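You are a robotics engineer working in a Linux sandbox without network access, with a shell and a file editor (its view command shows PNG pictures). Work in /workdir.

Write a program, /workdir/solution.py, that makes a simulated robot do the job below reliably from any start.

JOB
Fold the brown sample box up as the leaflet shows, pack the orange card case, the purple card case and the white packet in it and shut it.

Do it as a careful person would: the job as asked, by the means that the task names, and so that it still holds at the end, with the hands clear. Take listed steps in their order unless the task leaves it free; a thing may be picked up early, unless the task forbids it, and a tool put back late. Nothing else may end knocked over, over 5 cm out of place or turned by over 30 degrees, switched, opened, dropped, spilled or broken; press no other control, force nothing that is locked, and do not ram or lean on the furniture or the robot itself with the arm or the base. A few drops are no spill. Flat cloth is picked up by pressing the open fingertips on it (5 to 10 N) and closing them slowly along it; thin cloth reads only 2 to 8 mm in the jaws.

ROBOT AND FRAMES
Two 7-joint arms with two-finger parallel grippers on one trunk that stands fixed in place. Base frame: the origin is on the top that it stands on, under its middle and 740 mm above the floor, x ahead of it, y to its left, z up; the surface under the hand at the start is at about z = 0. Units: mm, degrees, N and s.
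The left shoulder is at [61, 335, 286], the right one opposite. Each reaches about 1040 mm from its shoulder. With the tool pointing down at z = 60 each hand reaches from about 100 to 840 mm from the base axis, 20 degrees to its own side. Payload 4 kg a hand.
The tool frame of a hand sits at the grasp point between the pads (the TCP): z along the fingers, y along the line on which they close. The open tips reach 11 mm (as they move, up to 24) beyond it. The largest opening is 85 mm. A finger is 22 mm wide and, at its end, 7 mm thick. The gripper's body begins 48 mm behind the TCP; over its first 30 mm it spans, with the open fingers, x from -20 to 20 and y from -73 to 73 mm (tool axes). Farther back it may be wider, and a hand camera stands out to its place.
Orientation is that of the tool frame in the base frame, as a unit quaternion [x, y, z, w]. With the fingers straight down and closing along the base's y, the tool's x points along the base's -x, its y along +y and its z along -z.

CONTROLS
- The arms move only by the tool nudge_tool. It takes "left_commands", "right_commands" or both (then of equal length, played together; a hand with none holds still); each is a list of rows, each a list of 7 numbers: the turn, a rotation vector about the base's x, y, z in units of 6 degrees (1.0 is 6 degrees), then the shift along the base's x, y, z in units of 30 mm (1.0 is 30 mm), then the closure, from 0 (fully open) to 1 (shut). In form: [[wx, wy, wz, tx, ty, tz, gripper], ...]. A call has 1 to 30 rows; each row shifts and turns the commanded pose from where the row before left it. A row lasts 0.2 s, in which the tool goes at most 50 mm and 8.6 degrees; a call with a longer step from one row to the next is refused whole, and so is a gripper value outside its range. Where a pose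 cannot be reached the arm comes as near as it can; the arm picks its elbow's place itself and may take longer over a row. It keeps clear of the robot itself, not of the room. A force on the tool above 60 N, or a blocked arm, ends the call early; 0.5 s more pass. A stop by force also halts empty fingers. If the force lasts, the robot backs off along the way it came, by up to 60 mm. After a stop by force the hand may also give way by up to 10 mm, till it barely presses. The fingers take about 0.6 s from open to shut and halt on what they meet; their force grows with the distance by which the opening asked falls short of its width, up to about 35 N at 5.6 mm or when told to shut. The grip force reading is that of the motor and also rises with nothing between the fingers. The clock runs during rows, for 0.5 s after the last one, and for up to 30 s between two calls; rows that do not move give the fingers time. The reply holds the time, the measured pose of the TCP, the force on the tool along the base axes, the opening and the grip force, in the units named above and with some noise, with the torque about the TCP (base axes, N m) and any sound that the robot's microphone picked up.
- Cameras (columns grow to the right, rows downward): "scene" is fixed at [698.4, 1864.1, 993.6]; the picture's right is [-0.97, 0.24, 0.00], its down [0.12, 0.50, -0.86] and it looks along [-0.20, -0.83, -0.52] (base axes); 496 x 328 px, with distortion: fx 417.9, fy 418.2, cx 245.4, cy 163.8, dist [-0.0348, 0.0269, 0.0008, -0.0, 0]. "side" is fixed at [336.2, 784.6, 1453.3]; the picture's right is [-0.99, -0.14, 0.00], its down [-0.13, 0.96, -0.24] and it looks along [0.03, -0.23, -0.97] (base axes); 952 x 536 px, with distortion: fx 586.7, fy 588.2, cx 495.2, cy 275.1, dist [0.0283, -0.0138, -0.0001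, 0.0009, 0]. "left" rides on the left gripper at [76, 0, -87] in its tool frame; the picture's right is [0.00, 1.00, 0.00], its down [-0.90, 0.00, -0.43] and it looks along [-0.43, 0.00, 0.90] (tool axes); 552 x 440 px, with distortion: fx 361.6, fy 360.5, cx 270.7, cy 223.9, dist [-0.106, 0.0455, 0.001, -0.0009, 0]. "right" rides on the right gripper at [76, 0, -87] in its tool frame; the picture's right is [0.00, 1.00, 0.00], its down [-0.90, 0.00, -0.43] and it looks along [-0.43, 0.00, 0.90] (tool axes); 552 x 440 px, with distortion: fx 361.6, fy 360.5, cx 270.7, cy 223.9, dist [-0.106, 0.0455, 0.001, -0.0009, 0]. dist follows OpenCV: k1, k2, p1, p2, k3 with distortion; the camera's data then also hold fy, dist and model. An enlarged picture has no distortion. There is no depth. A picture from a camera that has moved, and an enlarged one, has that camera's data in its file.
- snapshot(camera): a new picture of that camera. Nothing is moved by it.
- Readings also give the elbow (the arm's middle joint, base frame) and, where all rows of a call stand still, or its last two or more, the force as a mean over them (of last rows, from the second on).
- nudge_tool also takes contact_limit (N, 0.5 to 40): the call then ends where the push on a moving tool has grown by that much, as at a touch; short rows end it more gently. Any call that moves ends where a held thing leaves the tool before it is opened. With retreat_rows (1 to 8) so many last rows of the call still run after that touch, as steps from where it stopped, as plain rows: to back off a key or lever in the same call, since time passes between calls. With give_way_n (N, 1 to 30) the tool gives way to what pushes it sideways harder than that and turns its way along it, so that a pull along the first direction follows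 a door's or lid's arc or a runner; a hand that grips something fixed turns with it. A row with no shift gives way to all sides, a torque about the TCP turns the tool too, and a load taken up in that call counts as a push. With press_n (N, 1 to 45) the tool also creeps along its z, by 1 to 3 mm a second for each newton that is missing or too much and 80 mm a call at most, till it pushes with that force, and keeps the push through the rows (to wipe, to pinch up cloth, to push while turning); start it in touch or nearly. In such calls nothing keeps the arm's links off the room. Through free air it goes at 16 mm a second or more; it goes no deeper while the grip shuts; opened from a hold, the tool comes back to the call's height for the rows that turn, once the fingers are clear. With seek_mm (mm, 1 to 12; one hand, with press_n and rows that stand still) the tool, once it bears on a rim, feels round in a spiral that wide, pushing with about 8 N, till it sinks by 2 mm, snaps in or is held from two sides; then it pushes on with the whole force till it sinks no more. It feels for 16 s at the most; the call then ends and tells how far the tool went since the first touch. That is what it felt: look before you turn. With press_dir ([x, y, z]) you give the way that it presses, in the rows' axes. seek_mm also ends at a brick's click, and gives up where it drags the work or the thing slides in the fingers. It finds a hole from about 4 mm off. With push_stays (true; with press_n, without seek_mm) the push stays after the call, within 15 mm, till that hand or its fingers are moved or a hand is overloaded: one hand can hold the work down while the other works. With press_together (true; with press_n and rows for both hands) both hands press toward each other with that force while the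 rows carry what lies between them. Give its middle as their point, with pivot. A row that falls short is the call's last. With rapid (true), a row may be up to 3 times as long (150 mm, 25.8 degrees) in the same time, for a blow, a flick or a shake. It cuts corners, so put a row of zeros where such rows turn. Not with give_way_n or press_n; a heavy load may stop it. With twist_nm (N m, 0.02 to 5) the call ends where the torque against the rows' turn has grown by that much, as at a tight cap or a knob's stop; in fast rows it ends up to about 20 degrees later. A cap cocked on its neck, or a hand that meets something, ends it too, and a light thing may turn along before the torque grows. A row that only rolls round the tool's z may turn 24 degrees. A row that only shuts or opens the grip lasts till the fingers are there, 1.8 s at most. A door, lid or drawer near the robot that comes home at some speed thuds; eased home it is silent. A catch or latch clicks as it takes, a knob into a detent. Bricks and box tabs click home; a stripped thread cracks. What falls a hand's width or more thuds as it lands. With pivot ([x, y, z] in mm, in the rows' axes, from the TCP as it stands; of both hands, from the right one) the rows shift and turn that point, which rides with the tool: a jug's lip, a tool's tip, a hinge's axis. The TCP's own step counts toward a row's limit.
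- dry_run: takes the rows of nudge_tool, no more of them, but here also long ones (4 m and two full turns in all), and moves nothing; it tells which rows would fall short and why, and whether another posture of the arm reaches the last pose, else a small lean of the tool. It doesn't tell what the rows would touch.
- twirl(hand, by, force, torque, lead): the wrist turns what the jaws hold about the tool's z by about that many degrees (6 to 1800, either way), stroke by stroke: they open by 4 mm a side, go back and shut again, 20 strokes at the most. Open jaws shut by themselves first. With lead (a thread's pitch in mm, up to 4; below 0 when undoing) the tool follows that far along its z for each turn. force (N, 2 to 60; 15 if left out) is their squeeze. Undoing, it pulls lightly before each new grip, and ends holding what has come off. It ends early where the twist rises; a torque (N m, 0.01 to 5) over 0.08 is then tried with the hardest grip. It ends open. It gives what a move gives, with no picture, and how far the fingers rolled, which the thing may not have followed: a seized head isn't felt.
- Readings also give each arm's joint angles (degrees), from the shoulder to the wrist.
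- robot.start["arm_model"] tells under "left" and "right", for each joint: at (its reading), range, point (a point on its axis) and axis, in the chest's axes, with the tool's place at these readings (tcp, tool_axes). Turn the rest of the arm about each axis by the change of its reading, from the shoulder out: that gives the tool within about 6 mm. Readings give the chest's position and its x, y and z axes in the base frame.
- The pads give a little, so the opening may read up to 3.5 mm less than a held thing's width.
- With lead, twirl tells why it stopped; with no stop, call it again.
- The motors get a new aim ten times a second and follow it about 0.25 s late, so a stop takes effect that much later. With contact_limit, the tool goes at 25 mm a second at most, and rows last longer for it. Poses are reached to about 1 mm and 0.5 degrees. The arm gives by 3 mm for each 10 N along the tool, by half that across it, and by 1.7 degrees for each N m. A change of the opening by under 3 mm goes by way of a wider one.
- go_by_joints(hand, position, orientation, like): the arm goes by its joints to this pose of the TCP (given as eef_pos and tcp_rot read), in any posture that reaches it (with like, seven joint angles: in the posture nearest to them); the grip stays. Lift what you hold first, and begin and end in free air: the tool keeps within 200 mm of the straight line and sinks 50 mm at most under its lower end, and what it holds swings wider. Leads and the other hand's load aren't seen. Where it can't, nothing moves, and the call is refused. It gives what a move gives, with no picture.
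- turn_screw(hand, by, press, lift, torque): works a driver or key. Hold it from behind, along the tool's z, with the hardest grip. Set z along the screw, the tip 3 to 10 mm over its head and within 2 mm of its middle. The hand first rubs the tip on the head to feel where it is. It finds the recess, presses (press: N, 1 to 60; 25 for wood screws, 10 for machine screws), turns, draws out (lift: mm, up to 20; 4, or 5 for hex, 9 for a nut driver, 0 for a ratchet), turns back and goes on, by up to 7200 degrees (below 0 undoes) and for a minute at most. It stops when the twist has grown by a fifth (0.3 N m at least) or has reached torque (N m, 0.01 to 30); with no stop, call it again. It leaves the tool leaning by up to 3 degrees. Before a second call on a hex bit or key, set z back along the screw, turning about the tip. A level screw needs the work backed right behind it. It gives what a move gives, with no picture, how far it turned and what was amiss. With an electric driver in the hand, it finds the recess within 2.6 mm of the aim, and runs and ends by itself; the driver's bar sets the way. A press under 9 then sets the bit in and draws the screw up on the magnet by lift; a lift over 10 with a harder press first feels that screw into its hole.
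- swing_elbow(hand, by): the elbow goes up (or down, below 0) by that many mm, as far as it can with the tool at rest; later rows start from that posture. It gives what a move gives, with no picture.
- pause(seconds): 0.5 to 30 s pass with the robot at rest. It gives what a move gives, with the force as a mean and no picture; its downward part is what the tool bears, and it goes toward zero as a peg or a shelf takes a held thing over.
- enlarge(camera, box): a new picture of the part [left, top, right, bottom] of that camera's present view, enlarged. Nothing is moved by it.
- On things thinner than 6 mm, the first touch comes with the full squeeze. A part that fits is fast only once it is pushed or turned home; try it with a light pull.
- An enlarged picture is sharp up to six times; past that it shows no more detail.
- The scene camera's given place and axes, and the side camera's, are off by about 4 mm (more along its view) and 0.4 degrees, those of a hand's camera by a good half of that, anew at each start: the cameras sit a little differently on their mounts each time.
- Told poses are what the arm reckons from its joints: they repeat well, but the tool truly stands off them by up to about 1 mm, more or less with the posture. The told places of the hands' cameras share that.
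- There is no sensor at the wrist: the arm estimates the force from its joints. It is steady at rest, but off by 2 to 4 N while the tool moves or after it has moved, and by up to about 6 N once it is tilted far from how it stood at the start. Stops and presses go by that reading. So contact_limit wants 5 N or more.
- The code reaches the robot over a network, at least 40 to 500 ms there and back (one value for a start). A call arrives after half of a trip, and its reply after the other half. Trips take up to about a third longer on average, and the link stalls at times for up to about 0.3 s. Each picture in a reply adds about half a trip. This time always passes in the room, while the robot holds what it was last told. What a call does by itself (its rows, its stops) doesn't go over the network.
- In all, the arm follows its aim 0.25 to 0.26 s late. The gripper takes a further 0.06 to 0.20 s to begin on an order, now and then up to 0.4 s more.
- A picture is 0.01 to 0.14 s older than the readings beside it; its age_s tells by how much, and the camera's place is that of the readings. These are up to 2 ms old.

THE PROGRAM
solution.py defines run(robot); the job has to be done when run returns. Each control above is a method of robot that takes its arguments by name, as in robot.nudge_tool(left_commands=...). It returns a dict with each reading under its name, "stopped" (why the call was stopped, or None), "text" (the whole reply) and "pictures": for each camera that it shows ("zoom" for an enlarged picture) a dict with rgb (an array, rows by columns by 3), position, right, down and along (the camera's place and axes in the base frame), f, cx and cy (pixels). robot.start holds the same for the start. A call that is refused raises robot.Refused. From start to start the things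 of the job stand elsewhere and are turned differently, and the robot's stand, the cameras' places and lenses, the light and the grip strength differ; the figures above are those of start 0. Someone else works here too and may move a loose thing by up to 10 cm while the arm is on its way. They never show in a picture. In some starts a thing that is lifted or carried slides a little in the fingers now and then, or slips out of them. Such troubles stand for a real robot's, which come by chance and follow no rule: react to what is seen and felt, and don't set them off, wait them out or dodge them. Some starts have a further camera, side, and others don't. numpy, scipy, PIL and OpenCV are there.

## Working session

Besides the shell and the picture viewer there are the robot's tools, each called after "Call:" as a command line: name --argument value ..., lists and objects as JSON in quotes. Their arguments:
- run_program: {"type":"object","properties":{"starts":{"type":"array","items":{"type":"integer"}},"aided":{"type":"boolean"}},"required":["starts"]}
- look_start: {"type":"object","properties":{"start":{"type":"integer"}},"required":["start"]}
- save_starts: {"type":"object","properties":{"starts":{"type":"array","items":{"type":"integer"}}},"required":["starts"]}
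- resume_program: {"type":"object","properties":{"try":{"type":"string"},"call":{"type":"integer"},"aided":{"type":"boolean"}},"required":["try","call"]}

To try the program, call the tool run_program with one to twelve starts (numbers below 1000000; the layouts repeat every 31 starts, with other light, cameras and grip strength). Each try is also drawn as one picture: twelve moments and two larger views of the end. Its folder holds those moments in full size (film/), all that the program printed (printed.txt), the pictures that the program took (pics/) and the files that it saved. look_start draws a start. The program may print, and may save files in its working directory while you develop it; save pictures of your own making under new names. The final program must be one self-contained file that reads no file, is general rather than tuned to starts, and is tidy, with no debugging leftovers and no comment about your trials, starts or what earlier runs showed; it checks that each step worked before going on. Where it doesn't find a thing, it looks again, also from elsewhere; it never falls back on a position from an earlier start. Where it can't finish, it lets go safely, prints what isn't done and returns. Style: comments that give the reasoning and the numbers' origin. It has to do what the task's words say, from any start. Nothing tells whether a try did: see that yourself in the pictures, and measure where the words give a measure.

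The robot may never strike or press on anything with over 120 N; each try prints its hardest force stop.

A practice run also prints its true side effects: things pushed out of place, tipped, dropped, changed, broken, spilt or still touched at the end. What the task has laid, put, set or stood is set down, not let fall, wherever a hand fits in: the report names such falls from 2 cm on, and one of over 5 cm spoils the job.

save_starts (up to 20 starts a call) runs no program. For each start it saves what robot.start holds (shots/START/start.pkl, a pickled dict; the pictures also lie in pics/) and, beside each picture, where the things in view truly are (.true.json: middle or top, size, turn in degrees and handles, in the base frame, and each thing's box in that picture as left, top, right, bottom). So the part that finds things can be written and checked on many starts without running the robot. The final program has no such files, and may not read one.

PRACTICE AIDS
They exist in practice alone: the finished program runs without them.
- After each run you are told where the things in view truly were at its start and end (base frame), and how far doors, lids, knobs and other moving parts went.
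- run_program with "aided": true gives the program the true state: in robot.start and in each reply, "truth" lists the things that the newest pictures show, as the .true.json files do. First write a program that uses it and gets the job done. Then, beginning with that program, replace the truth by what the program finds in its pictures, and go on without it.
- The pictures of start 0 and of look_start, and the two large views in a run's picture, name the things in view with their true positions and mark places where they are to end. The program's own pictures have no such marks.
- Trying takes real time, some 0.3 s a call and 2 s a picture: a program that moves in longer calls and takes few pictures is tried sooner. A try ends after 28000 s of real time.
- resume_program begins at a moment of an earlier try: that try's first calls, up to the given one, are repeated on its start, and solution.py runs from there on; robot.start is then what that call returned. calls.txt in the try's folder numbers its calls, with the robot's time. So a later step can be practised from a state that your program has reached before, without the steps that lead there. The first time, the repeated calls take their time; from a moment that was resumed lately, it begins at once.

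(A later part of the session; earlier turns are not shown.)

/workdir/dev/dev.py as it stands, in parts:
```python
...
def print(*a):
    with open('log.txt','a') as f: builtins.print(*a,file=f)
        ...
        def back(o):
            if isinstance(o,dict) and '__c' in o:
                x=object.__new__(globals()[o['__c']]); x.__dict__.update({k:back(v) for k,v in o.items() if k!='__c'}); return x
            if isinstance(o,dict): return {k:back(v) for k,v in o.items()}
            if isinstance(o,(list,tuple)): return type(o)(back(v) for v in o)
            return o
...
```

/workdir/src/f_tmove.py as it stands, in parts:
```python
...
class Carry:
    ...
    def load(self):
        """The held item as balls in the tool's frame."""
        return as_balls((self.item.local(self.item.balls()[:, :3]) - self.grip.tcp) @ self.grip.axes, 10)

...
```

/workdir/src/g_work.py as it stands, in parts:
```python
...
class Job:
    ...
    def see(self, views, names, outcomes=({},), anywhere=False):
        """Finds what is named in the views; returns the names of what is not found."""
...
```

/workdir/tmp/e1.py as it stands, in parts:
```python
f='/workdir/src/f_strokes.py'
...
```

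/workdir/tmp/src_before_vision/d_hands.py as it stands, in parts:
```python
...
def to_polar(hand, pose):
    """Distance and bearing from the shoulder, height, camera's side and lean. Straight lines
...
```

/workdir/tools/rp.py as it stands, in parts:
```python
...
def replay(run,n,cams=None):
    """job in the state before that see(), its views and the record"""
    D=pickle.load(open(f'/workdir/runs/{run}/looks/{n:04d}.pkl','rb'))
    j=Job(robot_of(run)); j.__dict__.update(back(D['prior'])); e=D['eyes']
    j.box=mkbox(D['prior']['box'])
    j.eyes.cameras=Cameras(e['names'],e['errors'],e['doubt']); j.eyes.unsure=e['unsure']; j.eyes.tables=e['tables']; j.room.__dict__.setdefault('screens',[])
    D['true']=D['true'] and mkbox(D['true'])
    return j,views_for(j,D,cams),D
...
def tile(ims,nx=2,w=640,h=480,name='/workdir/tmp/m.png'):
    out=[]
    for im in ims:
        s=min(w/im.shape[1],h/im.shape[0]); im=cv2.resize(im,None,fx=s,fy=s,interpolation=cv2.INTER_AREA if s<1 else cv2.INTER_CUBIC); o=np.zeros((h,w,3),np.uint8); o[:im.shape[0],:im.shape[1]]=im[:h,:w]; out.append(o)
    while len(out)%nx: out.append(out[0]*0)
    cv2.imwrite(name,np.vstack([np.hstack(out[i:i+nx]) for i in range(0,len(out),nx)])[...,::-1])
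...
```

```bash
cd /workdir; grep -v -E "make way" runs/091_start66/log.txt | sed -n '/front wall/,$p' | cut -c1-220 | head -70; cat src/b_box.py
```

```text
[124] == front wall
[135] look t=200 d[-0.3, -0.0] -0.0 box [304.4, -49.5] y139.8  cpu 0
[140] look t=203 d[-0.1, -0.0] -0.0 box [304.5, -49.5] y139.8  f[1, 9, 34] cpu 0
[140]    plan 31 worker left cam -175 hold [70, 15, 6] z[-0.24, 0.0, -0.97] cpu 2
[146] look t=216 d[0.3, 1.5] -0.9 box [303.3, -50.5] y139.0 FW=108 WT=29 !FW108/88 !LFE82/95 !RFE82/95 f[1, 10, 33] cpu 1
[146] == inner wall
[154] look t=227 d[0.6, -0.6] -0.0 box [303.3, -49.7] y138.9 FW=48 LS=82 cpu 1
[159] look t=231 d[0.1, -0.2] -0.0 box [303.3, -49.5] y138.9  ERR[-1.5, 0.7] 0.1 f[-1, -11, 40] cpu 0
[159]    plan 25 worker left cam 90 hold [0, 185, 7] z[0.64, -0.0, -0.77] cpu 2
[166] look t=248 d[-0.1, 0.3] -0.1 box [303.2, -49.7] y138.8 FW=29 WT=108 IW=90 f[-1, -12, 40] cpu 2
[166] == inner wall
[172] look t=252 d[0.1, -0.0] 0.0 box [303.2, -49.6] y138.9  !FW29/36 f[-3, -10, 41] cpu 1
[172]    plan 33 worker left cam 90 hold [0, 185, 7] z[0.64, -0.0, -0.77] cpu 1
[179] look t=267 d[-0.0, 0.2] -0.0 box [303.1, -49.8] y138.8  !FW29/36 f[-3, -9, 41] cpu 2
[179] == inner wall
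[185] look t=272 d[0.1, -0.0] 0.0 box [303.0, -49.7] y138.9  !FW29/36 f[-4, -10, 41] cpu 1
[185]    plan 33 worker left cam 90 hold [0, 185, 7] z[0.64, -0.0, -0.77] cpu 1
[192] look t=287 d[-0.1, 0.2] -0.0 box [302.9, -49.9] y138.9  !FW29/36 f[-5, -9, 42] cpu 2
[192] == inner wall
[198] look t=292 d[0.1, -0.1] 0.0 box [302.8, -49.8] y138.9  ERR[-1.4, 1.1] 0.1 !FW29/36 f[-4, -8, 41] cpu 1
[198]    plan 33 worker left cam 90 hold [0, 185, 7] z[0.64, -0.0, -0.77] cpu 1
[205] look t=307 d[-0.0, 0.2] -0.0 box [302.7, -50.0] y138.9  ERR[-1.3, 1.1] -0.2 !FW29/36 f[-4, -7, 41] cpu 2
[205] == inner wall
[212] look t=312 d[-0.0, 0.0] -0.0 box [302.7, -50.0] y138.9  ERR[-1.6, 1.1] -0.0 !FW29/36 f[1, -11, 39] cpu 0
[212]    plan 33 worker left cam 90 hold [0, 185, 7] z[0.64, -0.0, -0.77] cpu 1
[219] look t=327 d[0.0, 0.2] 0.0 box [302.6, -50.1] y138.9  ERR[-1.6, 1.2] 0.1 !FW29/36 f[-2, -9, 39] cpu 2
Not done: folding the box, packing it, shutting it. Reason: the inner wall would not fold
cpu 55.631868113

# ---------------------------------------------------------------- the box

# The box's own frame: origin on the table under the middle of the floor, x along its
# width, y toward the lid. All sizes are measured on pictures of the flat blank.
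CARD = 3.0                       # thickness; the creases lie in its middle
HALF_X, HALF_Y = 121.5, 71.5     # floor, to its creases
WALL = 45.0                      # height of the walls
EAR_Y = 68.0                     # where the ears hinge on the sides
TOP, INNER = 7.0, 42.0           # wall top and inner wall, without the tabs
LID_X, LID = 117.0, 133.0        # half width and depth of the lid
FLAP = 37.0                      # lid flap and lid wings
FRONT_CREASE = -HALF_Y - WALL
LID_CREASE = HALF_Y + WALL
FLAP_CREASE = LID_CREASE + LID
SIDES = {"left": -1, "right": 1}
SLOTS = [[(s * 49, -66.8), (s * 85.6, -66.8), (s * 85.6, -62.3), (s * 49, -62.3)] for s in (-1, 1)]


def both_halves(half):
    return half + [(-x, y) for x, y in reversed(half)]


def make_panels():
    """name: (panel it hangs on, point of the crease, direction away from the crease, outline)"""
    panels = {
        "floor": (None, (0, HALF_Y), -Y, both_halves([(122.5, -71.5), (122.5, 71.5)])),
        "front wall": ("floor", (0, -HALF_Y), -Y, both_halves([(122.5, -71.5), (122.5, -117)])),
        "wall top": ("front wall", (0, FRONT_CREASE), -Y, both_halves([(118.7, -116.5), (118.3, -123.5)])),
        "inner wall": ("wall top", (0, FRONT_CREASE - TOP), -Y, both_halves(
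            [(118.3, -123.5), (116, -166), (84.6, -166), (82.7, -169), (52, -169), (49.6, -166)])),
        "back wall": ("floor", (0, HALF_Y), Y, both_halves([(122, 71.5), (122, 117.5)])),
        "lid": ("back wall", (0, LID_CREASE), Y, both_halves([(117.6, 116.5), (117.6, 250.5)])),
        "lid flap": ("lid", (0, FLAP_CREASE), Y, both_halves([(112, 249.5), (100.5, 286.7)])),
    }
    for side, s in SIDES.items():
        def mirrored(outline):
            return [(s * x, y) for x, y in outline]
        panels[side + " side"] = ("floor", (s * HALF_X, 0), s * X, mirrored(
            [(121.5, -68.8), (166.5, -68.8), (166.5, 68.8), (121.5, 68.8)]))
        panels[side + " front ear"] = (side + " side", (0, -EAR_Y), -Y, mirrored(
            [(124.8, -68), (164.7, -68), (164.7, -107), (155, -126.3), (124.8, -126.3)]))
        panels[side + " back ear"] = (side + " side", (0, EAR_Y), Y, mirrored(
            [(124.8, 68), (164.7, 68), (164.7, 101.2), (154.8, 121), (124.8, 121)]))
        panels[side + " lid wing"] = ("lid", (s * LID_X, 0), s * X, mirrored(
            [(117, 123.6), (124.8, 125.1), (132.1, 130), (139.7, 138.4), (147.1, 150.3),
             (154.2, 164.3), (154.2, 229), (117, 243.5)]))
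    return panels


PANELS = make_panels()


def hangs_on(name, crease):
    """Whether a panel moves with that panel's crease."""
    return name is not None and (name == crease or hangs_on(PANELS[name][0], crease))


HANGS_ON = np.array([[hangs_on(name, crease) for crease in PANELS] for name in PANELS])
# Once the inner wall is rolled in, it holds all of these square.
SQUARED = dict.fromkeys(("front wall", "wall top", "inner wall", "left side", "right side", "left front ear", "right front ear"), 90.0)


class Box(Frame):
    """Where the box lies and how far each crease is folded (degrees from flat)."""

    name = "brown sample box"

    def __init__(self, x, y, yaw, folds=None):
        super().__init__(x, y, yaw)
        self.folds = {**dict.fromkeys(PANELS, 0.0), **(folds or {})}

    def at(self, x, y, yaw):
        return Box(x, y, yaw, self.folds)

    def folded(self, folds):
        return Box(*self.origin[:2], self.yaw, {**self.folds, **folds})

    def rolled(self):
        return self.folds["front wall"] > 80 and self.folds["wall top"] + self.folds["inner wall"] > 155

    def pinned(self, y):
        """The box as it stands while it is pinned to the table there: behind the floor, that tips the tray up."""
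        if y < HALF_Y:
            return self
        lid = self.folds["lid"] * (y < LID_CREASE)
        bend = self.folds["back wall"] + self.folds["lid"] - lid
        return self.folded({"floor": bend, "back wall": bend, "lid": lid})

    def bears(self, point):
        """Whether a panel that lies flat is under this point."""
        return any(outline[:, 2].max() < 2 * CARD and cv2.pointPolygonTest(outline[:, :2].astype(np.float32), tuple(point[:2]), False) > 0
                   for outline in map(self.outline, PANELS))

    def placing(self, name):
        """Rotation and shift that take a panel from the flat blank to its place."""
        parent, crease, away, _ = PANELS[name]
        axes, origin = self.placing(parent) if parent else (self.axes, self.origin)
        fold = turn(self.folds[name] * np.cross(away, Z))
        hinge = np.array([*crease, CARD / 2])
        return axes @ fold, origin + axes @ (hinge - fold @ hinge)

    def placings(self):
        return tuple(map(np.array, zip(*map(self.placing, PANELS))))

    def stepped(self, step):
        """The box with its numbers changed: x, y, yaw and the folds."""
        return Box(*(self.origin[:2] + step[:2]), self.yaw + step[2], {name: self.folds[name] + more for name, more in zip(PANELS, step[3:])})

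    def motions(self, points, panels):
        """How points on these panels move with each of the box's numbers."""
        axes, origins = self.placings
        hinges = origins + dot(axes, np.array([[(*panel[1], CARD / 2)] for panel in PANELS.values()]))
        creases = dot(axes, np.array([[np.cross(panel[2], Z)] for panel in PANELS.values()]))
        folding = np.radians(np.cross(creases, points[:, None] - hinges)) * HANGS_ON[panels, :, None]
        return np.concatenate([super().motions(points, panels), folding], axis=1)

    def on_panel(self, name, flat, depth=CARD / 2):
        """Where points of the flat blank now are; depth 0 is the box's outer face."""
        axes, origin = self.placing(name)
        flat = np.asarray(flat, float)
        return origin + np.concatenate([flat, np.full((*flat.shape[:-1], 1), depth)], axis=-1) @ axes.T

    def outline(self, name, depth=CARD / 2):
        return self.on_panel(name, PANELS[name][3], depth)

    def cloud(self):
        """Points all over the card, to keep the hands off it."""
        return self.point(folded_points(tuple(self.folds.items())))


@functools.lru_cache(maxsize=500)
def folded_points(folds):
    box = Box(0, 0, 0, dict(folds))
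    return np.vstack([box.on_panel(name, cover(panel[3])) for name, panel in PANELS.items()])


def cover(outline, spacing=24.0):
    """Points on the rim and the face of an outline, at most `spacing` apart."""
    corners = np.array(outline, float)
    rim = [a + (b - a) * t for a, b in zip(corners, np.roll(corners, -1, axis=0))
           for t in np.linspace(0, 1, math.ceil(np.linalg.norm(b - a) / spacing), endpoint=False)]
    low, high = corners.min(0), corners.max(0)
    xs, ys = (np.linspace(a, b, math.ceil((b - a) / spacing) + 1)[1:-1] for a, b in zip(low, high))
    face = [(x, y) for x in xs for y in ys if cv2.pointPolygonTest(corners.astype(np.float32), (x, y), False) > 0]
    return np.array(rim + face)


# Width, length and height of what is packed.
SIZES = {"orange card case": (59, 99, 18), "purple card case": (59, 99, 18), "white packet": (44, 66, 20)}


class Item(Frame):
    """A thing to pack: origin under its middle, x along its width."""

    def __init__(self, name, x, y, yaw, z=0.0):
        super().__init__(x, y, yaw, z)
        self.name, self.size = name, np.array(SIZES[name], float)

    def at(self, x, y, yaw):
        return Item(self.name, x, y, yaw, self.origin[2])

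    @property
    def placings(self):
        return self.axes[None], self.origin[None]

    def stepped(self, step):
        return self.at(*(self.origin[:2] + step[:2]), self.yaw + step[2])

    def corners(self, margin=0.0):
        return self.point(corners_of((-1, 1), (-1, 1), (-1, 1)) * (self.size / 2 + margin) + self.size[2] / 2 * Z)

    def balls(self):
        half = (self.size - self.size[2]) / 2
        spots = grid(np.linspace(-half[0], half[0], 3), np.linspace(-half[1], half[1], 5)).reshape(-1, 3)
        return as_balls(self.point(spots + self.size[2] / 2 * Z), 0.7 * self.size[2])
```

```bash
cd /workdir; tail -30 runs/091_start76/log.txt | cut -c1-220; cat src/d_hands.py
```

```text
[290]    make way right
[298] look t=452 d[0.6, -0.1] 0.1 box [284.1, -107.8] y-178.9  cpu 0
[303] look t=456 d[-0.1, 0.3] 0.0 box [284.1, -108.1] y-178.9  f[8, -1, 36] cpu 0
[303]    plan 11 worker right cam -172 hold [20, 220, 3] z[0.0, 0.0, -1.0] cpu 1
[309] look t=470 d[0.0, 0.1] -0.1 box [284.1, -108.2] y-178.9 LW=87 f[8, -1, 36] cpu 0
[309] == right lid wing
[309] -- slide to [293, 89] y180 by left at [122, 0, 16]
[315] look t=476 d[-0.0, -0.3] 0.0 box [284.1, -107.9] y-178.9  cpu 0
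[323] look t=487 d[-1.1, 0.5] 0.1 box [293.7, 88.4] y179.7  cpu 0
[333] look t=498 d[-0.0, -0.0] 0.0 box [293.8, 88.4] y179.7  cpu 0
[338] look t=502 d[0.2, 0.3] 0.0 box [293.5, 88.1] y179.7 BW=9 f[-7, 2, 30] cpu 0
[338]    plan 26 worker left cam 85 hold [-55, 220, 7] z[-0.0, -0.64, -0.77] cpu 2
[344] look t=515 d[0.0, -0.1] -0.1 box [293.5, 88.2] y179.6 RW=88 f[-6, 2, 29] cpu 0
[344] == lid flap
[345]    make way left
[359] look t=541 d[0.3, -0.4] 0.1 box [293.3, 88.6] y179.7  cpu 0
[364] look t=546 d[0.1, 0.2] -0.0 box [293.2, 88.3] y179.7  f[1, -7, 38] cpu 0
[364]    plan 17 worker left cam 175 hold [15, 132, 10] z[-0.64, 0.0, -0.77] cpu 1
[370] look t=557 d[-0.0, 0.2] 0.1 box [293.2, 88.2] y179.8 BW=12 FL=50 f[0, -8, 38] cpu 0
[370] -- slide to [392, -256] y174 by left at [122, -30, 16]
[371]    make way right
[371]    make way left
[372]    make way right
[372]    make way left
[373]    make way right
[373]    make way left
[374]    make way right
[374]    make way left
Not done: packing it, shutting it. Reason: no clear way for the left hand
cpu 133.541437416

# ---------------------------------------------------------------- moving the hands

LEAST_APART = 0.0                # between the two arms' balls, which are a little oversize
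NO_PUSH = np.zeros(3)


class Pose:
    """A place of the TCP, the tool's axes, the opening of the jaws and the force that the tips exert."""

    push = NO_PUSH

    def __init__(self, tcp, axes, gap=0.0, push=NO_PUSH):
        self.tcp, self.axes, self.gap, self.push = np.array(tcp, float), np.array(axes, float), float(gap), np.array(push, float)

    @classmethod
    def of_tip(cls, tip, axes, gap=0.0, push=NO_PUSH):
        return cls(tip - tip_reach(gap) * axes[:, 2], axes, gap, push)

    @property
    def tip(self):
        return self.tcp + tip_reach(self.gap) * self.axes[:, 2]

    def shifted(self, shift):
        return Pose(self.tcp + shift, self.axes, self.gap)

    def lifted_to(self, height):
        return self.shifted(max(0.0, height - self.tip[2]) * Z)

    def opened(self, gap):
        return Pose(self.tcp, self.axes, gap)

    def pushing(self, push):
        return Pose(self.tcp, self.axes, self.gap, push)

    def placed(self, box):
        """This pose of the box's frame in the base frame."""
        return Pose(box.point(self.tcp), box.axes @ self.axes, self.gap, box.axes @ self.push)


def between(a, b, step=45.0, turning=8.0):
    """Poses that lead straight from a to b (b included), one for each row of 0.2 s."""
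    spin = turn_vector(b.axes @ a.axes.T)
    length = np.linalg.norm(b.tcp - a.tcp) + 0.6 * np.linalg.norm(b.push - a.push)      # an arm gives by about 0.6 mm per N
    count = max(1, math.ceil(max(length / step, np.linalg.norm(spin) / turning) - 1e-6))
    return [Pose(a.tcp + (b.tcp - a.tcp) * t, turn(spin * t) @ a.axes, a.gap + (b.gap - a.gap) * t, a.push + (b.push - a.push) * t)
            for t in np.arange(1, count + 1) / count]


def shape_of(hand, poses, elbows=None):
    return arm_shape(hand, [p.tcp for p in poses], [p.axes for p in poses], max(p.gap for p in poses), elbows)


def to_polar(hand, pose):
    """Distance and bearing from the shoulder, height, camera's side and lean. Straight lines
    in these terms go round the arm's base and never roll the wrist through its limit."""
    up = -pose.axes[:, 2]
    lean = unit(up * (1, 1, 0)) * np.degrees(np.arccos(min(1.0, up[2])))
    out = pose.tcp - SHOULDER[hand]
    camera = bearing((turn(np.cross(lean, Z)) @ pose.axes)[:, 0])
    roll = arm_posture(hand, pose.tcp[None], pose.axes[None])[3][0]
    return np.array([math.hypot(*out[:2]), bearing(out), pose.tcp[2], roll + wrap(camera - bearing(out) - roll), *lean[:2]])


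def from_polar(hand, polar):
    polar = np.atleast_2d(polar)
    tcp = SHOULDER[hand] * (1, 1, 0) + polar[:, :1] * level(polar[:, 1]) + polar[:, 2:3] * Z
    return tcp, downward(polar[:, 1] + polar[:, 3], np.column_stack([polar[:, 4:], np.zeros(len(polar))]))


def polar_rows(a, b):
    """How many rows straight lines in polar terms take."""
    d = (b - a).T
    shift = np.linalg.norm([d[0], np.radians(d[1]) * np.maximum(a.T[0], b.T[0]), d[2]], axis=0)
    return np.maximum(shift / 44, np.linalg.norm([d[1] + d[3], d[4], d[5]], axis=0) / 8.0)


def polar_line(corners):
    return np.vstack([np.linspace(p, q, math.ceil(polar_rows(p, q)) + 1)[1:] for p, q in zip(corners, corners[1:]) if np.any(p != q)] or [corners[-1]])


def detour(a, b, clear):
    """Corners of a way from a to b, or None: random branches grow from both ends till they meet."""
    chance = np.random.default_rng(0)
    low = np.min([a, b, (230, a[1], 100, 0, 0, 0)], axis=0) - (0, 25, 0, 30, 5, 5)
    high = np.max([a, b, (700, a[1], 480, 0, 0, 0)], axis=0) + (0, 25, 0, 30, 5, 5)
    trees = [[[a]], [[b]]]
    for count in range(1000):
        growing, waiting = trees[count % 2], trees[1 - count % 2]
        aim = chance.uniform(low, high)
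        branch = growing[polar_rows(np.array([way[-1] for way in growing]), aim).argmin()]
        tip = branch[-1] + (aim - branch[-1]) * min(1.0, chance.uniform(0.7, 4) / polar_rows(branch[-1], aim))
        if clear([branch[-1], tip]):
            growing.append([*branch, tip])
            facing = waiting[polar_rows(np.array([way[-1] for way in waiting]), tip).argmin()]
            if clear([tip, facing[-1]]):
                corners = (growing[-1] + facing[::-1])[::-1 if count % 2 else 1]
                for first in range(len(corners)):
                    last = next((i for i in range(len(corners) - 1, first + 1, -1) if clear([corners[first], corners[i]])), first + 1)
                    corners = corners[:first + 1] + corners[last:]
                return corners
    return None


def route(hand, start, goal, room, cloud, other, load=None):
    """Poses that lead to the goal clear of the room, of the `other` arm's balls and of those in
    `cloud`, or None. `load` are the balls of a held thing in the tool's frame."""
    gap = max(start.gap, goal.gap)
    a, b = to_polar(hand, start), to_polar(hand, goal)

    def freedom(polar):
        tcp, axes = from_polar(hand, polar)
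        balls, slack = arm_shape(hand, tcp, axes, gap)
        if load is not None:
            held = placed_balls(load, tcp, axes)
            slack = np.min([slack, gaps(held, cloud), room.floor_gaps(held).min(axis=1) + np.maximum(tcp[:, 2] - 300, 0) - 20], axis=0)
        return np.min([slack + 10, room.gaps(balls), gaps(balls, other), gaps(balls[:, :GRIPPER], cloud)], axis=0)

    # A hand that stands close to something must be able to leave, and to arrive.
    leaving, arriving = freedom([a, b]) - 3

    def clear(corners):
        polar = polar_line(corners)
        return np.all(freedom(polar) >= np.minimum(15, np.minimum(leaving + 1.5 * polar_rows(polar, a), arriving + 1.5 * polar_rows(polar, b))))

    def raised(polar, height):
        return np.array([*polar[:2], max(polar[2], height), *polar[3:]])

    ways = [[a, raised(a, height), raised(b, height), b] for height in (0, 60, 95, 130, 190, 260, 340, 420)]
    corners = next(filter(clear, ways), None) or detour(a, b, clear)
    return corners and [Pose(tcp, axes, goal.gap) for tcp, axes in zip(*from_polar(hand, polar_line(corners)))]


class Hands:
    """Sends rows to the robot and keeps track of the commanded poses."""

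    def __init__(self, robot):
        self.robot = robot
        self.reply = robot.start
        self.aim = {hand: self.measured(hand) for hand in HANDS}
        self.lead = dict.fromkeys(HANDS, NO_PUSH)       # how far beyond its aim a pushing hand is sent
        self.clicks = 0
        self.chains = {hand: Chain(robot.start["arm_model"][hand], np.array(robot.start["chest position"])) for hand in HANDS}

    def measured(self, hand):
        return Pose(self.reply[hand + "_eef_pos"], Rotation.from_quat(self.reply[hand + "_tcp_rot"]).as_matrix(),
                    np.clip(self.reply[hand + "_finger_gap"], 0, FULL_GAP))

    def force(self, hand):
        return np.array(self.reply[hand + "_wrist_force"], float)

    def shape(self, hand):
        """The arm's balls as it stands."""
        pose = self.measured(hand)
        return arm_shape(hand, pose.tcp, pose.axes, pose.gap, np.array(self.reply[hand + "_elbow"], float))[0][0]

    def call(self, name, **arguments):
        reply = getattr(self.robot, name)(**arguments)
        if "left_eef_pos" in reply:
            self.reply = reply
        self.clicks += sum(line.count("click") for line in reply["text"].splitlines() if line.startswith("heard"))
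        return reply

    def follow(self, hand, poses, **options):
        """Goes through the poses, a row for each, more where they lie far apart.
        Returns None, or the reason why the hand stopped or fell short."""
        leads = [NO_PUSH] * len(poses)
        if any(pose.push.any() for pose in poses):
            postures = self.chains[hand].rehearse(self.reply[hand + "_joint angles"], [self.aim[hand], *poses])[1:]
            leads = list(map(yielding, postures, poses))
        path = [self.aim[hand].shifted(self.lead[hand])]
        for pose, lead in zip(poses, leads):
            path += between(path[-1], pose.shifted(lead), 49.0, 8.5)
        for first in range(0, len(path) - 1, 30):
            part = path[first:first + 31]
            rows = [[*map(float, turn_vector(b.axes @ a.axes.T) / 6), *map(float, (b.tcp - a.tcp) / 30),
                     float(np.clip(1 - b.gap / FULL_GAP, 0, 1))] for a, b in zip(part, part[1:])]
            reply = self.call("nudge_tool", **{hand + "_commands": rows}, **options)
            if reply["stopped"] or "out of reach" in reply["text"]:
                self.aim[hand] = part[-1]
                self.resume(hand)
                return reply["stopped"] or "out of reach"
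        if poses:
            self.aim[hand], self.lead[hand] = poses[-1], leads[-1]
        return None

    def resume(self, hand):
        """After a stop the robot takes the measured pose as the commanded one."""
        self.aim[hand], self.lead[hand] = self.measured(hand).opened(self.aim[hand].gap), NO_PUSH

    def go(self, hand, pose, step=45.0, **options):
        return self.follow(hand, between(self.aim[hand], pose, step), **options)

    def traverse(self, hand, poses, room):
        """Follows a route through free air. Routes are planned with the elbow at its highest, so it
        is swung back up wherever it would drift far, or toward the room or the other arm."""
        other, swung = self.shape(OTHER[hand]), False
        while poses:
            postures = self.chains[hand].rehearse(self.reply[hand + "_joint angles"], [self.aim[hand], *poses])[1:]
            elbows = np.array([points[3] for points, _ in postures])
            planned, _ = shape_of(hand, poses)
            real, _ = shape_of(hand, poses, elbows)
            drift = np.linalg.norm(elbows - planned[:, ELBOW, :3], axis=1)
            free = [np.minimum(room.gaps(balls), gaps(balls, other)) for balls in (real, planned)]
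            risky = np.flatnonzero((drift > 150) | (free[0] < np.minimum(free[1] - 8, 25)))
            count = max(int(swung), risky[0] - 1) if len(risky) else len(poses)
            part, poses = poses[:count], poses[count:]
            stop = self.follow(hand, part + part[-1:])
            if stop:
                return stop
            if poses or drift[-1] > 45:
                self.call("swing_elbow", hand=hand, by=250)
                swung = True
            # At rest in free air the reading is the truth; later rows are steps from it.
            self.aim[hand] = self.measured(hand).opened(self.aim[hand].gap)
        return None
```

```bash
cd /workdir; cat src/f_tmove.py; cat tmp/c2.py; cat tools/rp.py
```

```text
# ---------------------------------------------------------------- where to put things

ROOMY = 12.0                     # a stroke with this score leaves enough margin for the arms' sway
ENOUGH = 7.0                     # with this score it is still done where the box lies
BLANK_MIDDLE = np.array([0.0, 60.0, 0.0])


@functools.cache
def tipped_tools(leans):
    """Tools that close along a frame's x and lean in the plane of their pads."""
    return [(downward(camera, lean * Y), 0.3 * abs(lean)) for camera in (90, -90) for lean in leans]


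def best_grip(hand, grips, frames, room, gap):
    """Of grips (pose in a thing's frame, awkwardness), the roomiest for a thing that takes all
    these frames in turn. Returns its score and the grip."""
    tcp, axes, awkward = (np.array(values) for values in zip(*[(grip.tcp, grip.axes, awkward) for grip, awkward in grips]))
    tcp = np.stack([frame.point(tcp) for frame in frames], axis=1)
    axes = np.stack([frame.axes @ axes for frame in frames], axis=1)
    free = np.minimum(arm_posture(hand, tcp.reshape(-1, 3), axes.reshape(-1, 3, 3))[2].reshape(len(grips), -1).min(axis=1), AMPLE)
    kept = free > 0
    if not kept.any():
        return free.max(), None
    free[kept] = np.minimum(free[kept], room.gaps(arm_shape(hand, tcp[kept], axes[kept], gap)[0]).reshape(kept.sum(), -1).min(axis=1))
    scores = rating(free, awkward)
    return scores.max(), grips[scores.argmax()][0]


def wall_grips(box):
    """The pads on a standing side, low enough to hold it and with the knuckles above it."""
    return [(Pose.of_tip(np.array([s * HALF_X, y, 16.0]), axes), awkward + 0.03 * abs(y))
            for side, s in SIDES.items() if box.folds[side + " side"] > 40
            for y in (-30, 0, 30) for axes, awkward in tipped_tools((0, -18, 18, -32, 32))]


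@functools.cache
def dragging_grips():
    """The shut fingertips on the floor. They grip the card better than the table does (0.6 against
    0.42), so that the flat blank follows them, though it does not turn with them."""
    return [(pressing_pose(np.array([x, y, CARD]), downward(camera, lean)), 0.3 * np.linalg.norm(lean) + 0.03 * abs(y))
            for x in (-80, 0, 80) for y in (0, 180) for camera in range(0, 360, 90) for lean in LEANS[:1] + LEANS[9:17]]


def item_grips(item, leans, across=0, offsets=(0,)):
    """The pads low on an item's sides (`across` 0) or ends (1), off their middle by these shares of their length."""
    tools = [(turn(90 * across * Z) @ axes, awkward) for axes, awkward in tipped_tools(leans)]
    return [(Pose.of_tip(offset * item.size * (Y, X)[across] + (5 + tip_extent(axes, Z)) * Z, axes, item.size[across]), awkward + 40 * abs(offset))
            for axes, awkward in tools for offset in offsets]


def packing_choices(item, box, taken):
    """An item's possible places in the box, and its grips. The cases lie left and right, with room
    for the knuckles toward the sides. The packet goes between them, so it is held by its ends."""
    if item.name == "white packet":
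        spots, grips = [(0, 6)], item_grips(item, (0, -15, 15), 1)
    else:
        spots, grips = [(-63, 2), (63, 2)], item_grips(item, (0, -15, 15))
    points = [box.point((*spot, CARD)) for spot in spots]
    return [Item(item.name, *point[:2], box.yaw + half, CARD) for point in points for half in (0, 180)
            if all(np.linalg.norm(other.origin - point) > 40 for other in taken)], grips


def packed(item, box):
    """Whether an item lies on the floor of the folded box, clear of where the wings and the flap come down."""
    corners = box.local(item.point(grid((-0.5, 0.5), (-0.5, 0.5)).reshape(-1, 3) * item.size))
    return box.rolled() and bool(np.all((corners[:, :2] > (-113, -55)) & (corners[:, :2] < (113, 65))))


class Packing:
    """Stands for the packing and the shutting among the strokes, since the packed box is not slid.
    The `giver` is the hand on whose side the items lie."""
    name = "packing"

    def __init__(self, folds, giver):
        self.folds, self.closing, self.giver = folds, closing_duet(folds), giver

    def share(self, box, room, held=None, least=0.0, enough=math.inf):
        scores = [self.closing.share(box, room, None, least, enough).score]
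        for name in list(SIZES)[1:] if scores[0] else []:
            places, grips = packing_choices(Item(name, 0, 0, 0), box, [])
            scores += [best_grip(self.giver, grips, [place], room, FULL_GAP)[0] for place in places[::2]]
        return Share(min(scores))


def sliding(box, target, bow, count):
    """The box's places on its way to the target, turning by the difference of their yaws;
    its middle swings aside by the vector `bow`."""
    start, end = box.point(BLANK_MIDDLE), target.point(BLANK_MIDDLE)
    places = []
    for t in np.linspace(0, 1, count + 1):
        yaw = box.yaw + wrap(target.yaw - box.yaw) * t
        middle = start + (end - start) * t + bow * sin(180 * t)
        places.append(box.at(*(middle - BLANK_MIDDLE[1] * level(yaw + 90))[:2], yaw))
    return places


class Slide:
    """A hand, its grip on the box, and the way by which it takes the box to a target. `hand` is None
    where there is no way clear of the room and of the `fixed` items."""

    def __init__(self, box, target, room, fixed=()):
        self.target, self.hand = target, None
        grips = wall_grips(box) or dragging_grips()
        if max(best_grip(hand, grips, [box, target], room, 40)[0] for hand in HANDS) < ENOUGH:
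            return
        # Flat card that lies under one of the robot's feet has to come out from there.
        beneath = room.floor_gaps(box.cloud()).min() < 10
        for self.bow in [0 * X] + [size * level(side) for size in (40, 90) for side in range(0, 360, 45)]:
            self.places = sliding(box, target, self.bow, 10)
            clouds = np.array([place.cloud() for place in self.places])
            clear = room.floor_gaps(clouds, beneath).min(axis=1)
            inside = -outside(np.array([place.point(BLANK_MIDDLE) for place in self.places]), room.table)
            if (np.all(clear >= min(clear[0] - 5, 20)) and inside.min() > min(inside[0] - 1, 100)
                    and not any(map(self.sweeps, fixed))):
                score, self.grip, hand = max(((*best_grip(hand, grips, self.places, room, 40), hand) for hand in HANDS), key=lambda plan: plan[0])
                self.hand = hand if score > ENOUGH else None
                return

    def sweeps(self, item):
        return in_the_way(item, self.places, 10) or in_the_way(item, [self.target], 40)


def distance_to(points, boxes):
    """How far points are from under the card, with the box in any of these places."""
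    return gaps(as_balls(points * (1, 1, 0))[:, None], thinned(as_balls(np.vstack([box.cloud() for box in boxes]) * (1, 1, 0))))


def in_the_way(item, boxes, margin):
    return distance_to(item.balls()[:, :3], boxes).min() < margin + 10


FOOTING = np.array([(s * x, y, 0) for s in (-1, 1) for x, y in ((HALF_X, -HALF_Y), (LID_X, FLAP_CREASE))])


def well_placed(box, room, margin=0.0):
    """Whether the floor and the lid lie on the table and the card is clear of all that stands there."""
    return outside(box.point(FOOTING), room.table).max() < -margin and room.floor_gaps(box.cloud()).min() > 25 + margin


def first_move(box, room, strokes, fixed=()):
    """Which of the sides' strokes to begin with, and the drag to the nearest place where it has room (None: here).
    That side is then the handle by which the box can be slid and turned."""
    shifts = grid(*[np.arange(-200, 201, 20)] * 2).reshape(-1, 3)
    for wanted in (1.4 * ROOMY, ROOMY, ENOUGH):
        for shift in shifts[np.argsort(dot(shifts, shifts))]:
            place = box.at(*(box.origin + shift)[:2], box.yaw)
            scores = [stroke.share(place, room, least=wanted if shift.any() else ENOUGH).score for stroke in strokes]
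            for i in np.argsort(scores)[::-1][:np.count_nonzero(scores)]:
                if max(best_grip(hand, wall_grips(place.folded(strokes[i].leaves)), [place], room, 40)[0] for hand in HANDS) > ROOMY:
                    slide = Slide(box, place, room, fixed) if shift.any() else None
                    if not slide or slide.hand:
                        return i, slide
    raise Trouble("no room to begin with a side")


class Itinerary:
    """Finds the places to which the box is slid so that each step has room."""

    def __init__(self, room, steps, giver):
        self.room, self.agenda = room, []
        folds = Box(0, 0, 0).folds
        for step in steps:
            self.agenda.append(step(folds))
            folds = {**folds, **self.agenda[-1].leaves}
        self.agenda.append(Packing(folds, giver))
        spots = np.random.default_rng(1).uniform((100, -560, -180), (680, 560, 180), (60000, 3))
        footings = (spots * (1, 1, 0))[:, None] + np.vstack([FOOTING, BLANK_MIDDLE]) @ turn(np.outer(spots[:, 2], Z)).transpose(0, 2, 1)
        self.spots = spots[(outside(footings, room.table).max(axis=1) < 0) & (room.floor_gaps(footings).min(axis=1) > 25)][:6000]
        self.suits = functools.cache(self.suits)

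    def suits(self, stroke, spot):
        place = Box(*self.spots[spot], stroke.folds)
        return well_placed(place, self.room) and stroke.share(place, self.room, least=ROOMY, enough=ROOMY).score > ROOMY

    def next_slide(self, box, first, fixed=()):
        """The slide to the nearest place where the most steps from `first` on can be done in a row,
        and their number. If no such place is in reach, a slide toward one."""
        def costs(frame):
            return np.linalg.norm(self.spots[:, :2] - frame.origin[:2], axis=1) / 60 + np.abs(wrap(self.spots[:, 2] - frame.yaw)) / 20

        best, count, beyond, failures = None, 0, None, 0
        for spot in np.argsort(costs(box)):
            if first + count == len(self.agenda) or failures > 60:
                break
            # The furthest step is asked first: it is the one that other places failed at.
            if all(self.suits(self.agenda[step], spot) for step in range(first + count, first - 1, -1)):
                slide = Slide(box, box.at(*self.spots[spot]), self.room, fixed)
                beyond = beyond or slide.target
                failures += not slide.hand
                while slide.hand and first + count < len(self.agenda) and self.suits(self.agenda[first + count], spot):
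                    best, count = slide, count + 1
        if beyond and not best:
            nearer = np.flatnonzero(costs(beyond) < 0.7 * costs(beyond)[costs(box).argmin()])
            halfway = (box.at(*self.spots[spot]) for spot in nearer[np.argsort(np.maximum(costs(box), costs(beyond))[nearer])])
            slides = (Slide(box, place, self.room, fixed) for place in halfway if well_placed(place, self.room))
            best = next((slide for slide in itertools.islice(slides, 100) if slide.hand), None)
        return best, count

    def slides(self, box, first, fixed=()):
        """The slides from here to the end of the job, as far as they can be foreseen."""
        slides = []
        while first < len(self.agenda) and len(slides) < 8:
            slide, count = self.next_slide(box, first, fixed)
            if slide is None:
                break
            slides.append(slide)
            first += count
            box = slide.target.folded(self.agenda[min(first, len(self.agenda) - 1)].folds)
        return slides


class Carry:
    """A hand, its grip on an item, and where it is to take the item."""

    def __init__(self, hand, item, target, grips, room):
        self.hand, self.item, self.target = hand, item, target
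        self.score, self.grip = best_grip(hand, grips, [item, target], room, FULL_GAP)
        self.boxed = target.origin[2] > 0

    def load(self):
        """The held item as balls in the tool's frame."""
        return as_balls((self.item.local(self.item.balls()[:, :3]) - self.grip.tcp) @ self.grip.axes, 10)

    def wide(self, item):
        return self.grip.placed(item).opened(min(FULL_GAP, self.grip.gap + 24))

    def over(self, item):
        """An item is carried low, so that it would not fall far; it crosses walls with 12 mm to spare."""
        return self.grip.placed(item).opened(0).shifted((WALL + 12 if item.origin[2] > 0 else 20) * Z)

    def has_way(self, start, room, cloud):
        """Whether the hand can get to the item and on to the target, with the other arm out of the way."""
        other = as_balls([SHOULDER[OTHER[self.hand]] + height * Z for height in (0, 70)], 62)
        return bool(route(self.hand, start, self.wide(self.item).lifted_to(HOVER), room, cloud, other)
                    and route(self.hand, self.over(self.item), self.over(self.target), room, cloud, other, self.load()))


def packing_carries(item, box, taken, room):
    """The ways to put an item in the box, the roomiest first."""
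    places, grips = packing_choices(item, box, taken)
    carries = [Carry(hand, item, place, grips, room) for hand in HANDS for place in places]
    return sorted((carry for carry in carries if carry.score > 3), key=lambda carry: -carry.score)


def parking_carries(item, room, boxes, later, others):
    """The ways to set an item down clear of the box in all the places `boxes`: first those that are also
    clear of the `later` ones, and near. Behind the arms' columns it would be hard to get back."""
    spots = grid(np.arange(130, 900, 35), np.arange(-1000, 1001, 35)).reshape(-1, 3)
    spots = spots[(outside(spots, room.table) < -75) & (room.floor_gaps(spots) > 90)]
    free = np.min([distance_to(spots, boxes) - 110] + [np.linalg.norm(spots - other.origin, axis=1) - 125 for other in others], axis=0)
    costs = np.linalg.norm(spots - item.origin, axis=1) + (1000 * (distance_to(spots, later) < 110) if later else 0)
    # Close by a column or a wall, an item is taken by one end and with the hand leaning far over.
    for leans, offsets in (((0, -15, 15, -30, 30), (0,)), ((0, -15, 15, -30, 30, -45, 45), (0, -0.3, 0.3))):
        grips = [grip for across in (0, 1) if item.size[across] < FULL_GAP - 15 for grip in item_grips(item, leans, across, offsets)]
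        scores = {hand: best_grip(hand, grips, [item], room, FULL_GAP)[0] for hand in HANDS}
        if max(scores.values()) > ENOUGH:
            break
    choices = [(costs[i] + 60 * max(ROOMY - scores[hand], 0), hand, i) for hand in HANDS if scores[hand] > 0
               for i in np.flatnonzero(free > 0) if 250 < np.linalg.norm((spots[i] - SHOULDER[hand])[:2]) < 720]
    for _, hand, i in sorted(choices):
        swing = bearing(spots[i] - SHOULDER[hand]) - bearing(item.origin - SHOULDER[hand])
        for twist in (0, -45, 45):
            parked = Item(item.name, *spots[i, :2], item.yaw + swing + twist)
            if best_grip(hand, grips, [parked], room, FULL_GAP)[0] > 2 * ROOMY:
                carry = Carry(hand, item, parked, grips, room)
                if carry.score > 0:
                    yield carry
import sys; sys.path.insert(0,'/workdir/tools')
from rp import *
j,V,D=replay('084_start7',463); print(j.see(V,D['names'],D['outcomes'],D['anywhere']))
for k,it in j.items.items(): print(k,it.origin.round(),round(it.yaw),packed(it,j.box))
print(D['truth']['purple card case'])
it=j.items['purple card case']
for hand in HANDS:
    for across in (0,1):
        print(hand,across,best_grip(hand,item_grips(it,(0,),across),[it],j.room,FULL_GAP)[0])
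C=packing_carries(it,j.box,j.others(it.name),j.room); print([(c.hand,round(c.score)) for c in C])
for c in C: print(c.has_way(j.hands.measured(c.hand),j.room,j.cloud(it.name)))
P=list(itertools.islice(parking_carries(it,j.room,[j.box],(),j.others(it.name)),20)); print([(c.hand,round(c.score),c.target.origin.round()) for c in P])
tile([v.rgb for v in V])
t=time.process_time()
for c in itertools.islice(filter(lambda plan: any(o.score>ENOUGH for o in packing_carries(plan.target,j.box,j.others(it.name),j.room)),parking_carries(it,j.room,[j.box],(),j.others(it.name))),12):
    print(c.hand,round(c.score),c.target.origin.round(),c.grip.tip.round(),c.grip.axes[:,2].round(2),c.has_way(j.hands.measured(c.hand),j.room,j.cloud(it.name)),time.process_time()-t)
# replay of recorded looks (runs from 083 on)
import sys,os; sys.path.insert(0,'/workdir/tools')
from lk import *
import off, functools
class Rec:
    def __init__(s,run): s.start=pickle.load(open(f'/workdir/runs/{run}/start.pkl','rb'))
@functools.cache
def robot_of(run): return Rec(run)
def replay(run,n,cams=None):
    """job in the state before that see(), its views and the record"""
    D=pickle.load(open(f'/workdir/runs/{run}/looks/{n:04d}.pkl','rb'))
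    j=Job(robot_of(run)); j.__dict__.update(back(D['prior'])); e=D['eyes']
    j.box=mkbox(D['prior']['box'])
    j.eyes.cameras=Cameras(e['names'],e['errors'],e['doubt']); j.eyes.unsure=e['unsure']; j.eyes.tables=e['tables']; j.room.__dict__.setdefault('screens',[])
    D['true']=D['true'] and mkbox(D['true'])
    return j,views_for(j,D,cams),D
def views_for(j,D,cams=None):
    V=[]
    for c,p,r in D['views']:
        if cams and c not in cams: continue
        j.hands.reply={**j.hands.reply,**r}; V.append(j.eyes.view(c,{**p,'rgb':cv2.imdecode(p['rgb'],1)}))
    return V
def numbers(run): return [int(f[-8:-4]) for f in looks(run)]
def fs(B,T=None): return ' '.join(f'{SH[k]}={v:.0f}'+(f'/{T.folds[k]:.0f}' if T and abs(T.folds[k]-v)>6 else '') for k,v in B.folds.items() if abs(v)>2 or T and abs(T.folds[k])>2)
def crop(v,B,im,k=1,m=30):
    px=v.pixels(B.cloud())*k; lo=np.clip(px.min(0)-m,0,v.size*k-40).astype(int); hi=np.clip(px.max(0)+m,40,v.size*k).astype(int)
    return im[lo[1]:max(hi[1],lo[1]+40),lo[0]:max(hi[0],lo[0]+40)]
def tile(ims,nx=2,w=640,h=480,name='/workdir/tmp/m.png'):
    out=[]
    for im in ims:
        s=min(w/im.shape[1],h/im.shape[0]); im=cv2.resize(im,None,fx=s,fy=s,interpolation=cv2.INTER_AREA if s<1 else cv2.INTER_CUBIC); o=np.zeros((h,w,3),np.uint8); o[:im.shape[0],:im.shape[1]]=im[:h,:w]; out.append(o)
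    while len(out)%nx: out.append(out[0]*0)
    cv2.imwrite(name,np.vstack([np.hstack(out[i:i+nx]) for i in range(0,len(out),nx)])[...,::-1])
def drawn(v,thing,reach=2.):
    im=v.rgb.copy(); im[v.hidden>0]=im[v.hidden>0]*.6
    if thing is not None:
        E=Edges(thing,v)
        if len(E.slab):
            f,told=E.measure(np.full(len(E.slab),reach))
            for p,a,t,fl in zip(v.pixels(E.points),f,told,E.fluted):
                cv2.circle(im,tuple(np.round(p*8).astype(int)),12,(128,128,128) if not t else (255,0,0) if np.isnan(a) else (255,255,0) if fl else (0,255,0),-1,cv2.LINE_AA,3)
    return im
if __name__=='__main__':
    run,n=sys.argv[1],int(sys.argv[2]); j,V,D=replay(run,n)
    print(D['names'],D['anywhere'],[{SH[k]:round(v) for k,v in o.items()} for o in D['outcomes']])
    t=time.process_time(); print('missing',j.see(V,D['names'],D['outcomes'],D['anywhere']),time.process_time()-t); print(fs(j.box,D['true']))
    B=j.standing(); S=Support(B,V); print({SH[k]:f'{m:.0f}/{a:.0f}' for k,m,a in zip(PANELS,S.matched,S.asked) if a>1})
    tile([crop(v,B,drawn(v,B)) for v in V])
```

```bash
cd /workdir; cat > tmp/c6.py <<'E'
import sys; sys.path.insert(0,'/workdir/tools')
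from rp import *
j,V,D=replay('091_start76',370); print(j.see(V,D['names'],D['outcomes'],D['anywhere']))
ls=sorted(int(f[:-4]) for f in os.listdir('/workdir/runs/091_start76/state')); print(ls[-8:])
for n in ls[-6:]:
    _,aim,d=pickle.load(open(f'/workdir/runs/091_start76/state/{n}.pkl','rb'))
    aim=back(aim); print(n,{h:(aim[h].tcp.round(),to_polar(h,aim[h]).round()) for h in aim})
for k,it in j.items.items(): print(k,it.origin.round(),round(it.yaw))
print(j.room.__dict__)
tile([v.rgb for v in V])
E
timeout 200 python3 tmp/c6.py; cat src/i_room.py | head -60
```

```text
[]
[365, 370, 371, 372, 373, 374, 375, 376]
371 {'left': (array([ 292., -187.,   98.]), array([567., -66.,  98.,  66.,  -0.,  -0.])), 'right': (array([263., -31., 113.]), array([361.,  56., 113., 124., -40.,   0.]))}
372 {'left': (array([ 326., -128.,  150.]), array([530., -60., 150.,  60.,   0.,   0.])), 'right': (array([263., -31., 113.]), array([361.,  56., 113., 124., -40.,   0.]))}
373 {'left': (array([ 324., -130.,  150.]), array([530., -60., 150.,  60.,   0.,   0.])), 'right': (array([263., -31., 113.]), array([361.,  56., 113., 124., -40.,   0.]))}
374 {'left': (array([ 326., -128.,  151.]), array([530., -60., 151.,  60.,  -0.,  -0.])), 'right': (array([263., -31., 113.]), array([361.,  56., 113., 124., -40.,   0.]))}
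375 {'left': (array([ 324., -130.,  149.]), array([531., -60., 149.,  60.,   0.,   0.])), 'right': (array([263., -31., 113.]), array([361.,  56., 113., 124., -40.,   0.]))}
376 {'left': (array([ 324., -129.,  159.]), array([530., -60., 159.,  60.,   0.,   0.])), 'right': (array([263., -31., 113.]), array([361.,  56., 113., 124., -40.,   0.]))}
orange card case [ 620. -403.    0.] -77
purple card case [202. 296.   0.] 43
white packet [ 619. -544.    0.] -14
{'table': array([[ 7.07106781e-01,  7.07106781e-01,  0.00000000e+00,
         4.80000000e+02],
       [-7.07106781e-01, -7.07106781e-01,  0.00000000e+00,
         2.72000000e+02],
       [-7.07106781e-01,  7.07106781e-01,  0.00000000e+00,
         2.64000000e+02],
       [ 7.07106781e-01, -7.07106781e-01,  0.00000000e+00,
         1.16000000e+03]]), 'solids': [array([[  -0.70710678,   -0.70710678,    0.        , -470.        ]]), array([[ 7.07106781e-01, -7.07106781e-01,  0.00000000e+00,
         7.87706240e+02],
       [-7.07106781e-01,  7.07106781e-01,  0.00000000e+00,
        -3.67706240e+02],
       [ 7.07106781e-01,  7.07106781e-01,  0.00000000e+00,
         4.55336616e+02],
       [ 0.00000000e+00,  0.00000000e+00,  1.00000000e+00,
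         2.65000000e+02],
       [-6.30060071e-01, -6.30060071e-01,  4.53925781e-01,
        -2.33752286e+02],
       [-7.07106781e-01, -7.07106781e-01,  0.00000000e+00,
        -2.62336616e+02]])], 'screens': [array([[ 426.41569286,  -72.38625561,    0.        ],
       [ 530.36038969,   31.55844123,  280.        ],
       [ 571.372583  ,   72.57063454,    0.        ],
       [ 744.61374439, -390.58430714,    0.        ],
       [ 848.55844123, -286.63961031,  280.        ],
       [ 889.57063454, -245.627417  ,    0.        ]])]}

# ---------------------------------------------------------------- finding the room

ROOM = "the leaflet"
LEAFLET_HALF_WIDTH, LEAFLET_DEPTH, LEAFLET_RUN, LEAFLET_HEIGHT = 210.0, 193.0, 135.0, 265.0


def best_run(values):
    """The stretch of a sequence with the largest sum."""
    sums = np.concatenate([[0], np.cumsum(values)])
    end = np.argmax(sums - np.minimum.accumulate(sums))
    return np.argmin(sums[:end + 1]), end


def find_table(views):
    """The rectangle that holds the most blue and the least floor and wall. Returns its edges as
    rows of outward normal and offset, the two long ones first, or None."""
    cell = 8.0
    ticks = np.arange(-1500, 1500, cell)
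    blue, beyond = 0, 0
    for view in views:
        # Card, paper and the robot may hide the table; they speak neither for nor against it.
        things = cv2.dilate((view.shows[BOX] | view.white | (view.hidden > 0)).astype(np.uint8), np.ones((5, 5), np.uint8)) > 0
        pixels = view.pixels(grid(ticks, ticks))
        blue = np.maximum(blue, view.sample(view.blue & (view.hidden == 0), pixels))
        beyond = np.maximum(beyond, view.sample(~view.blue & ~things, pixels))
    if blue.sum() * cell ** 2 < 1e5:
        return None
    evidence = np.where(blue > 0.5, 1.0, -0.02 - beyond).astype(np.float32)

    def fit(yaw):
        middle = -ticks[0] / cell
        turned = cv2.warpAffine(evidence, cv2.getRotationMatrix2D((middle, middle), yaw, 1), evidence.shape, borderValue=-0.02)
        rows = best_run(np.maximum(turned, 0).sum(1) - 10)
        for _ in range(3):
            columns = best_run(turned[slice(*rows)].sum(0))
            rows = best_run(turned[:, slice(*columns)].sum(1))
        (left, right), (low, high) = (ticks[0] + (np.array(run) - 0.5) * cell for run in (columns, rows))
        edges = np.column_stack([level(yaw + np.array([0, 180, 90, 270])), [right, -left, high, -low]])
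        return turned[slice(*rows), slice(*columns)].sum(), edges if right - left < high - low else edges[[2, 3, 0, 1]]

    return max(map(fit, np.arange(0, 90, 0.75)), key=lambda result: result[0])[1]


def find_leaflet(views, table):
    """The leaflet is a white, printed board that leans back. Its frame: origin at the middle of
    its lower edge, y to the back. Returns the frame and how well it fits (0 to 1)."""
    def board(xs, ups):
        return np.array([(x * LEAFLET_HALF_WIDTH, up * LEAFLET_RUN, up * LEAFLET_HEIGHT) for x in xs for up in ups])

    inside = board(np.linspace(-0.94, 0.94, 9), np.linspace(0.04, 0.96, 6))
    around = np.vstack([board((-1.08, 1.08), np.linspace(0.1, 0.9, 6)), board(np.linspace(-0.9, 0.9, 9), (1.08,)),
                        [(x, -15, 0) for x in np.linspace(-190, 190, 9)]])
    papers = []
    for view in views:
        reach = max(3, round(75 * view.focus[0] / np.linalg.norm(view.position)))
        closed = cv2.morphologyEx(view.white.astype(np.uint8), cv2.MORPH_CLOSE, cv2.getStructuringElement(cv2.MORPH_ELLIPSE, (reach, reach)))
        printed = cv2.dilate((view.shows[BOX] & (closed > 0)).astype(np.uint8), np.ones((2 * reach, 2 * reach), np.uint8))
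        papers.append((2.0 * (closed & printed) - 1) * (1 - view.hidden))
```

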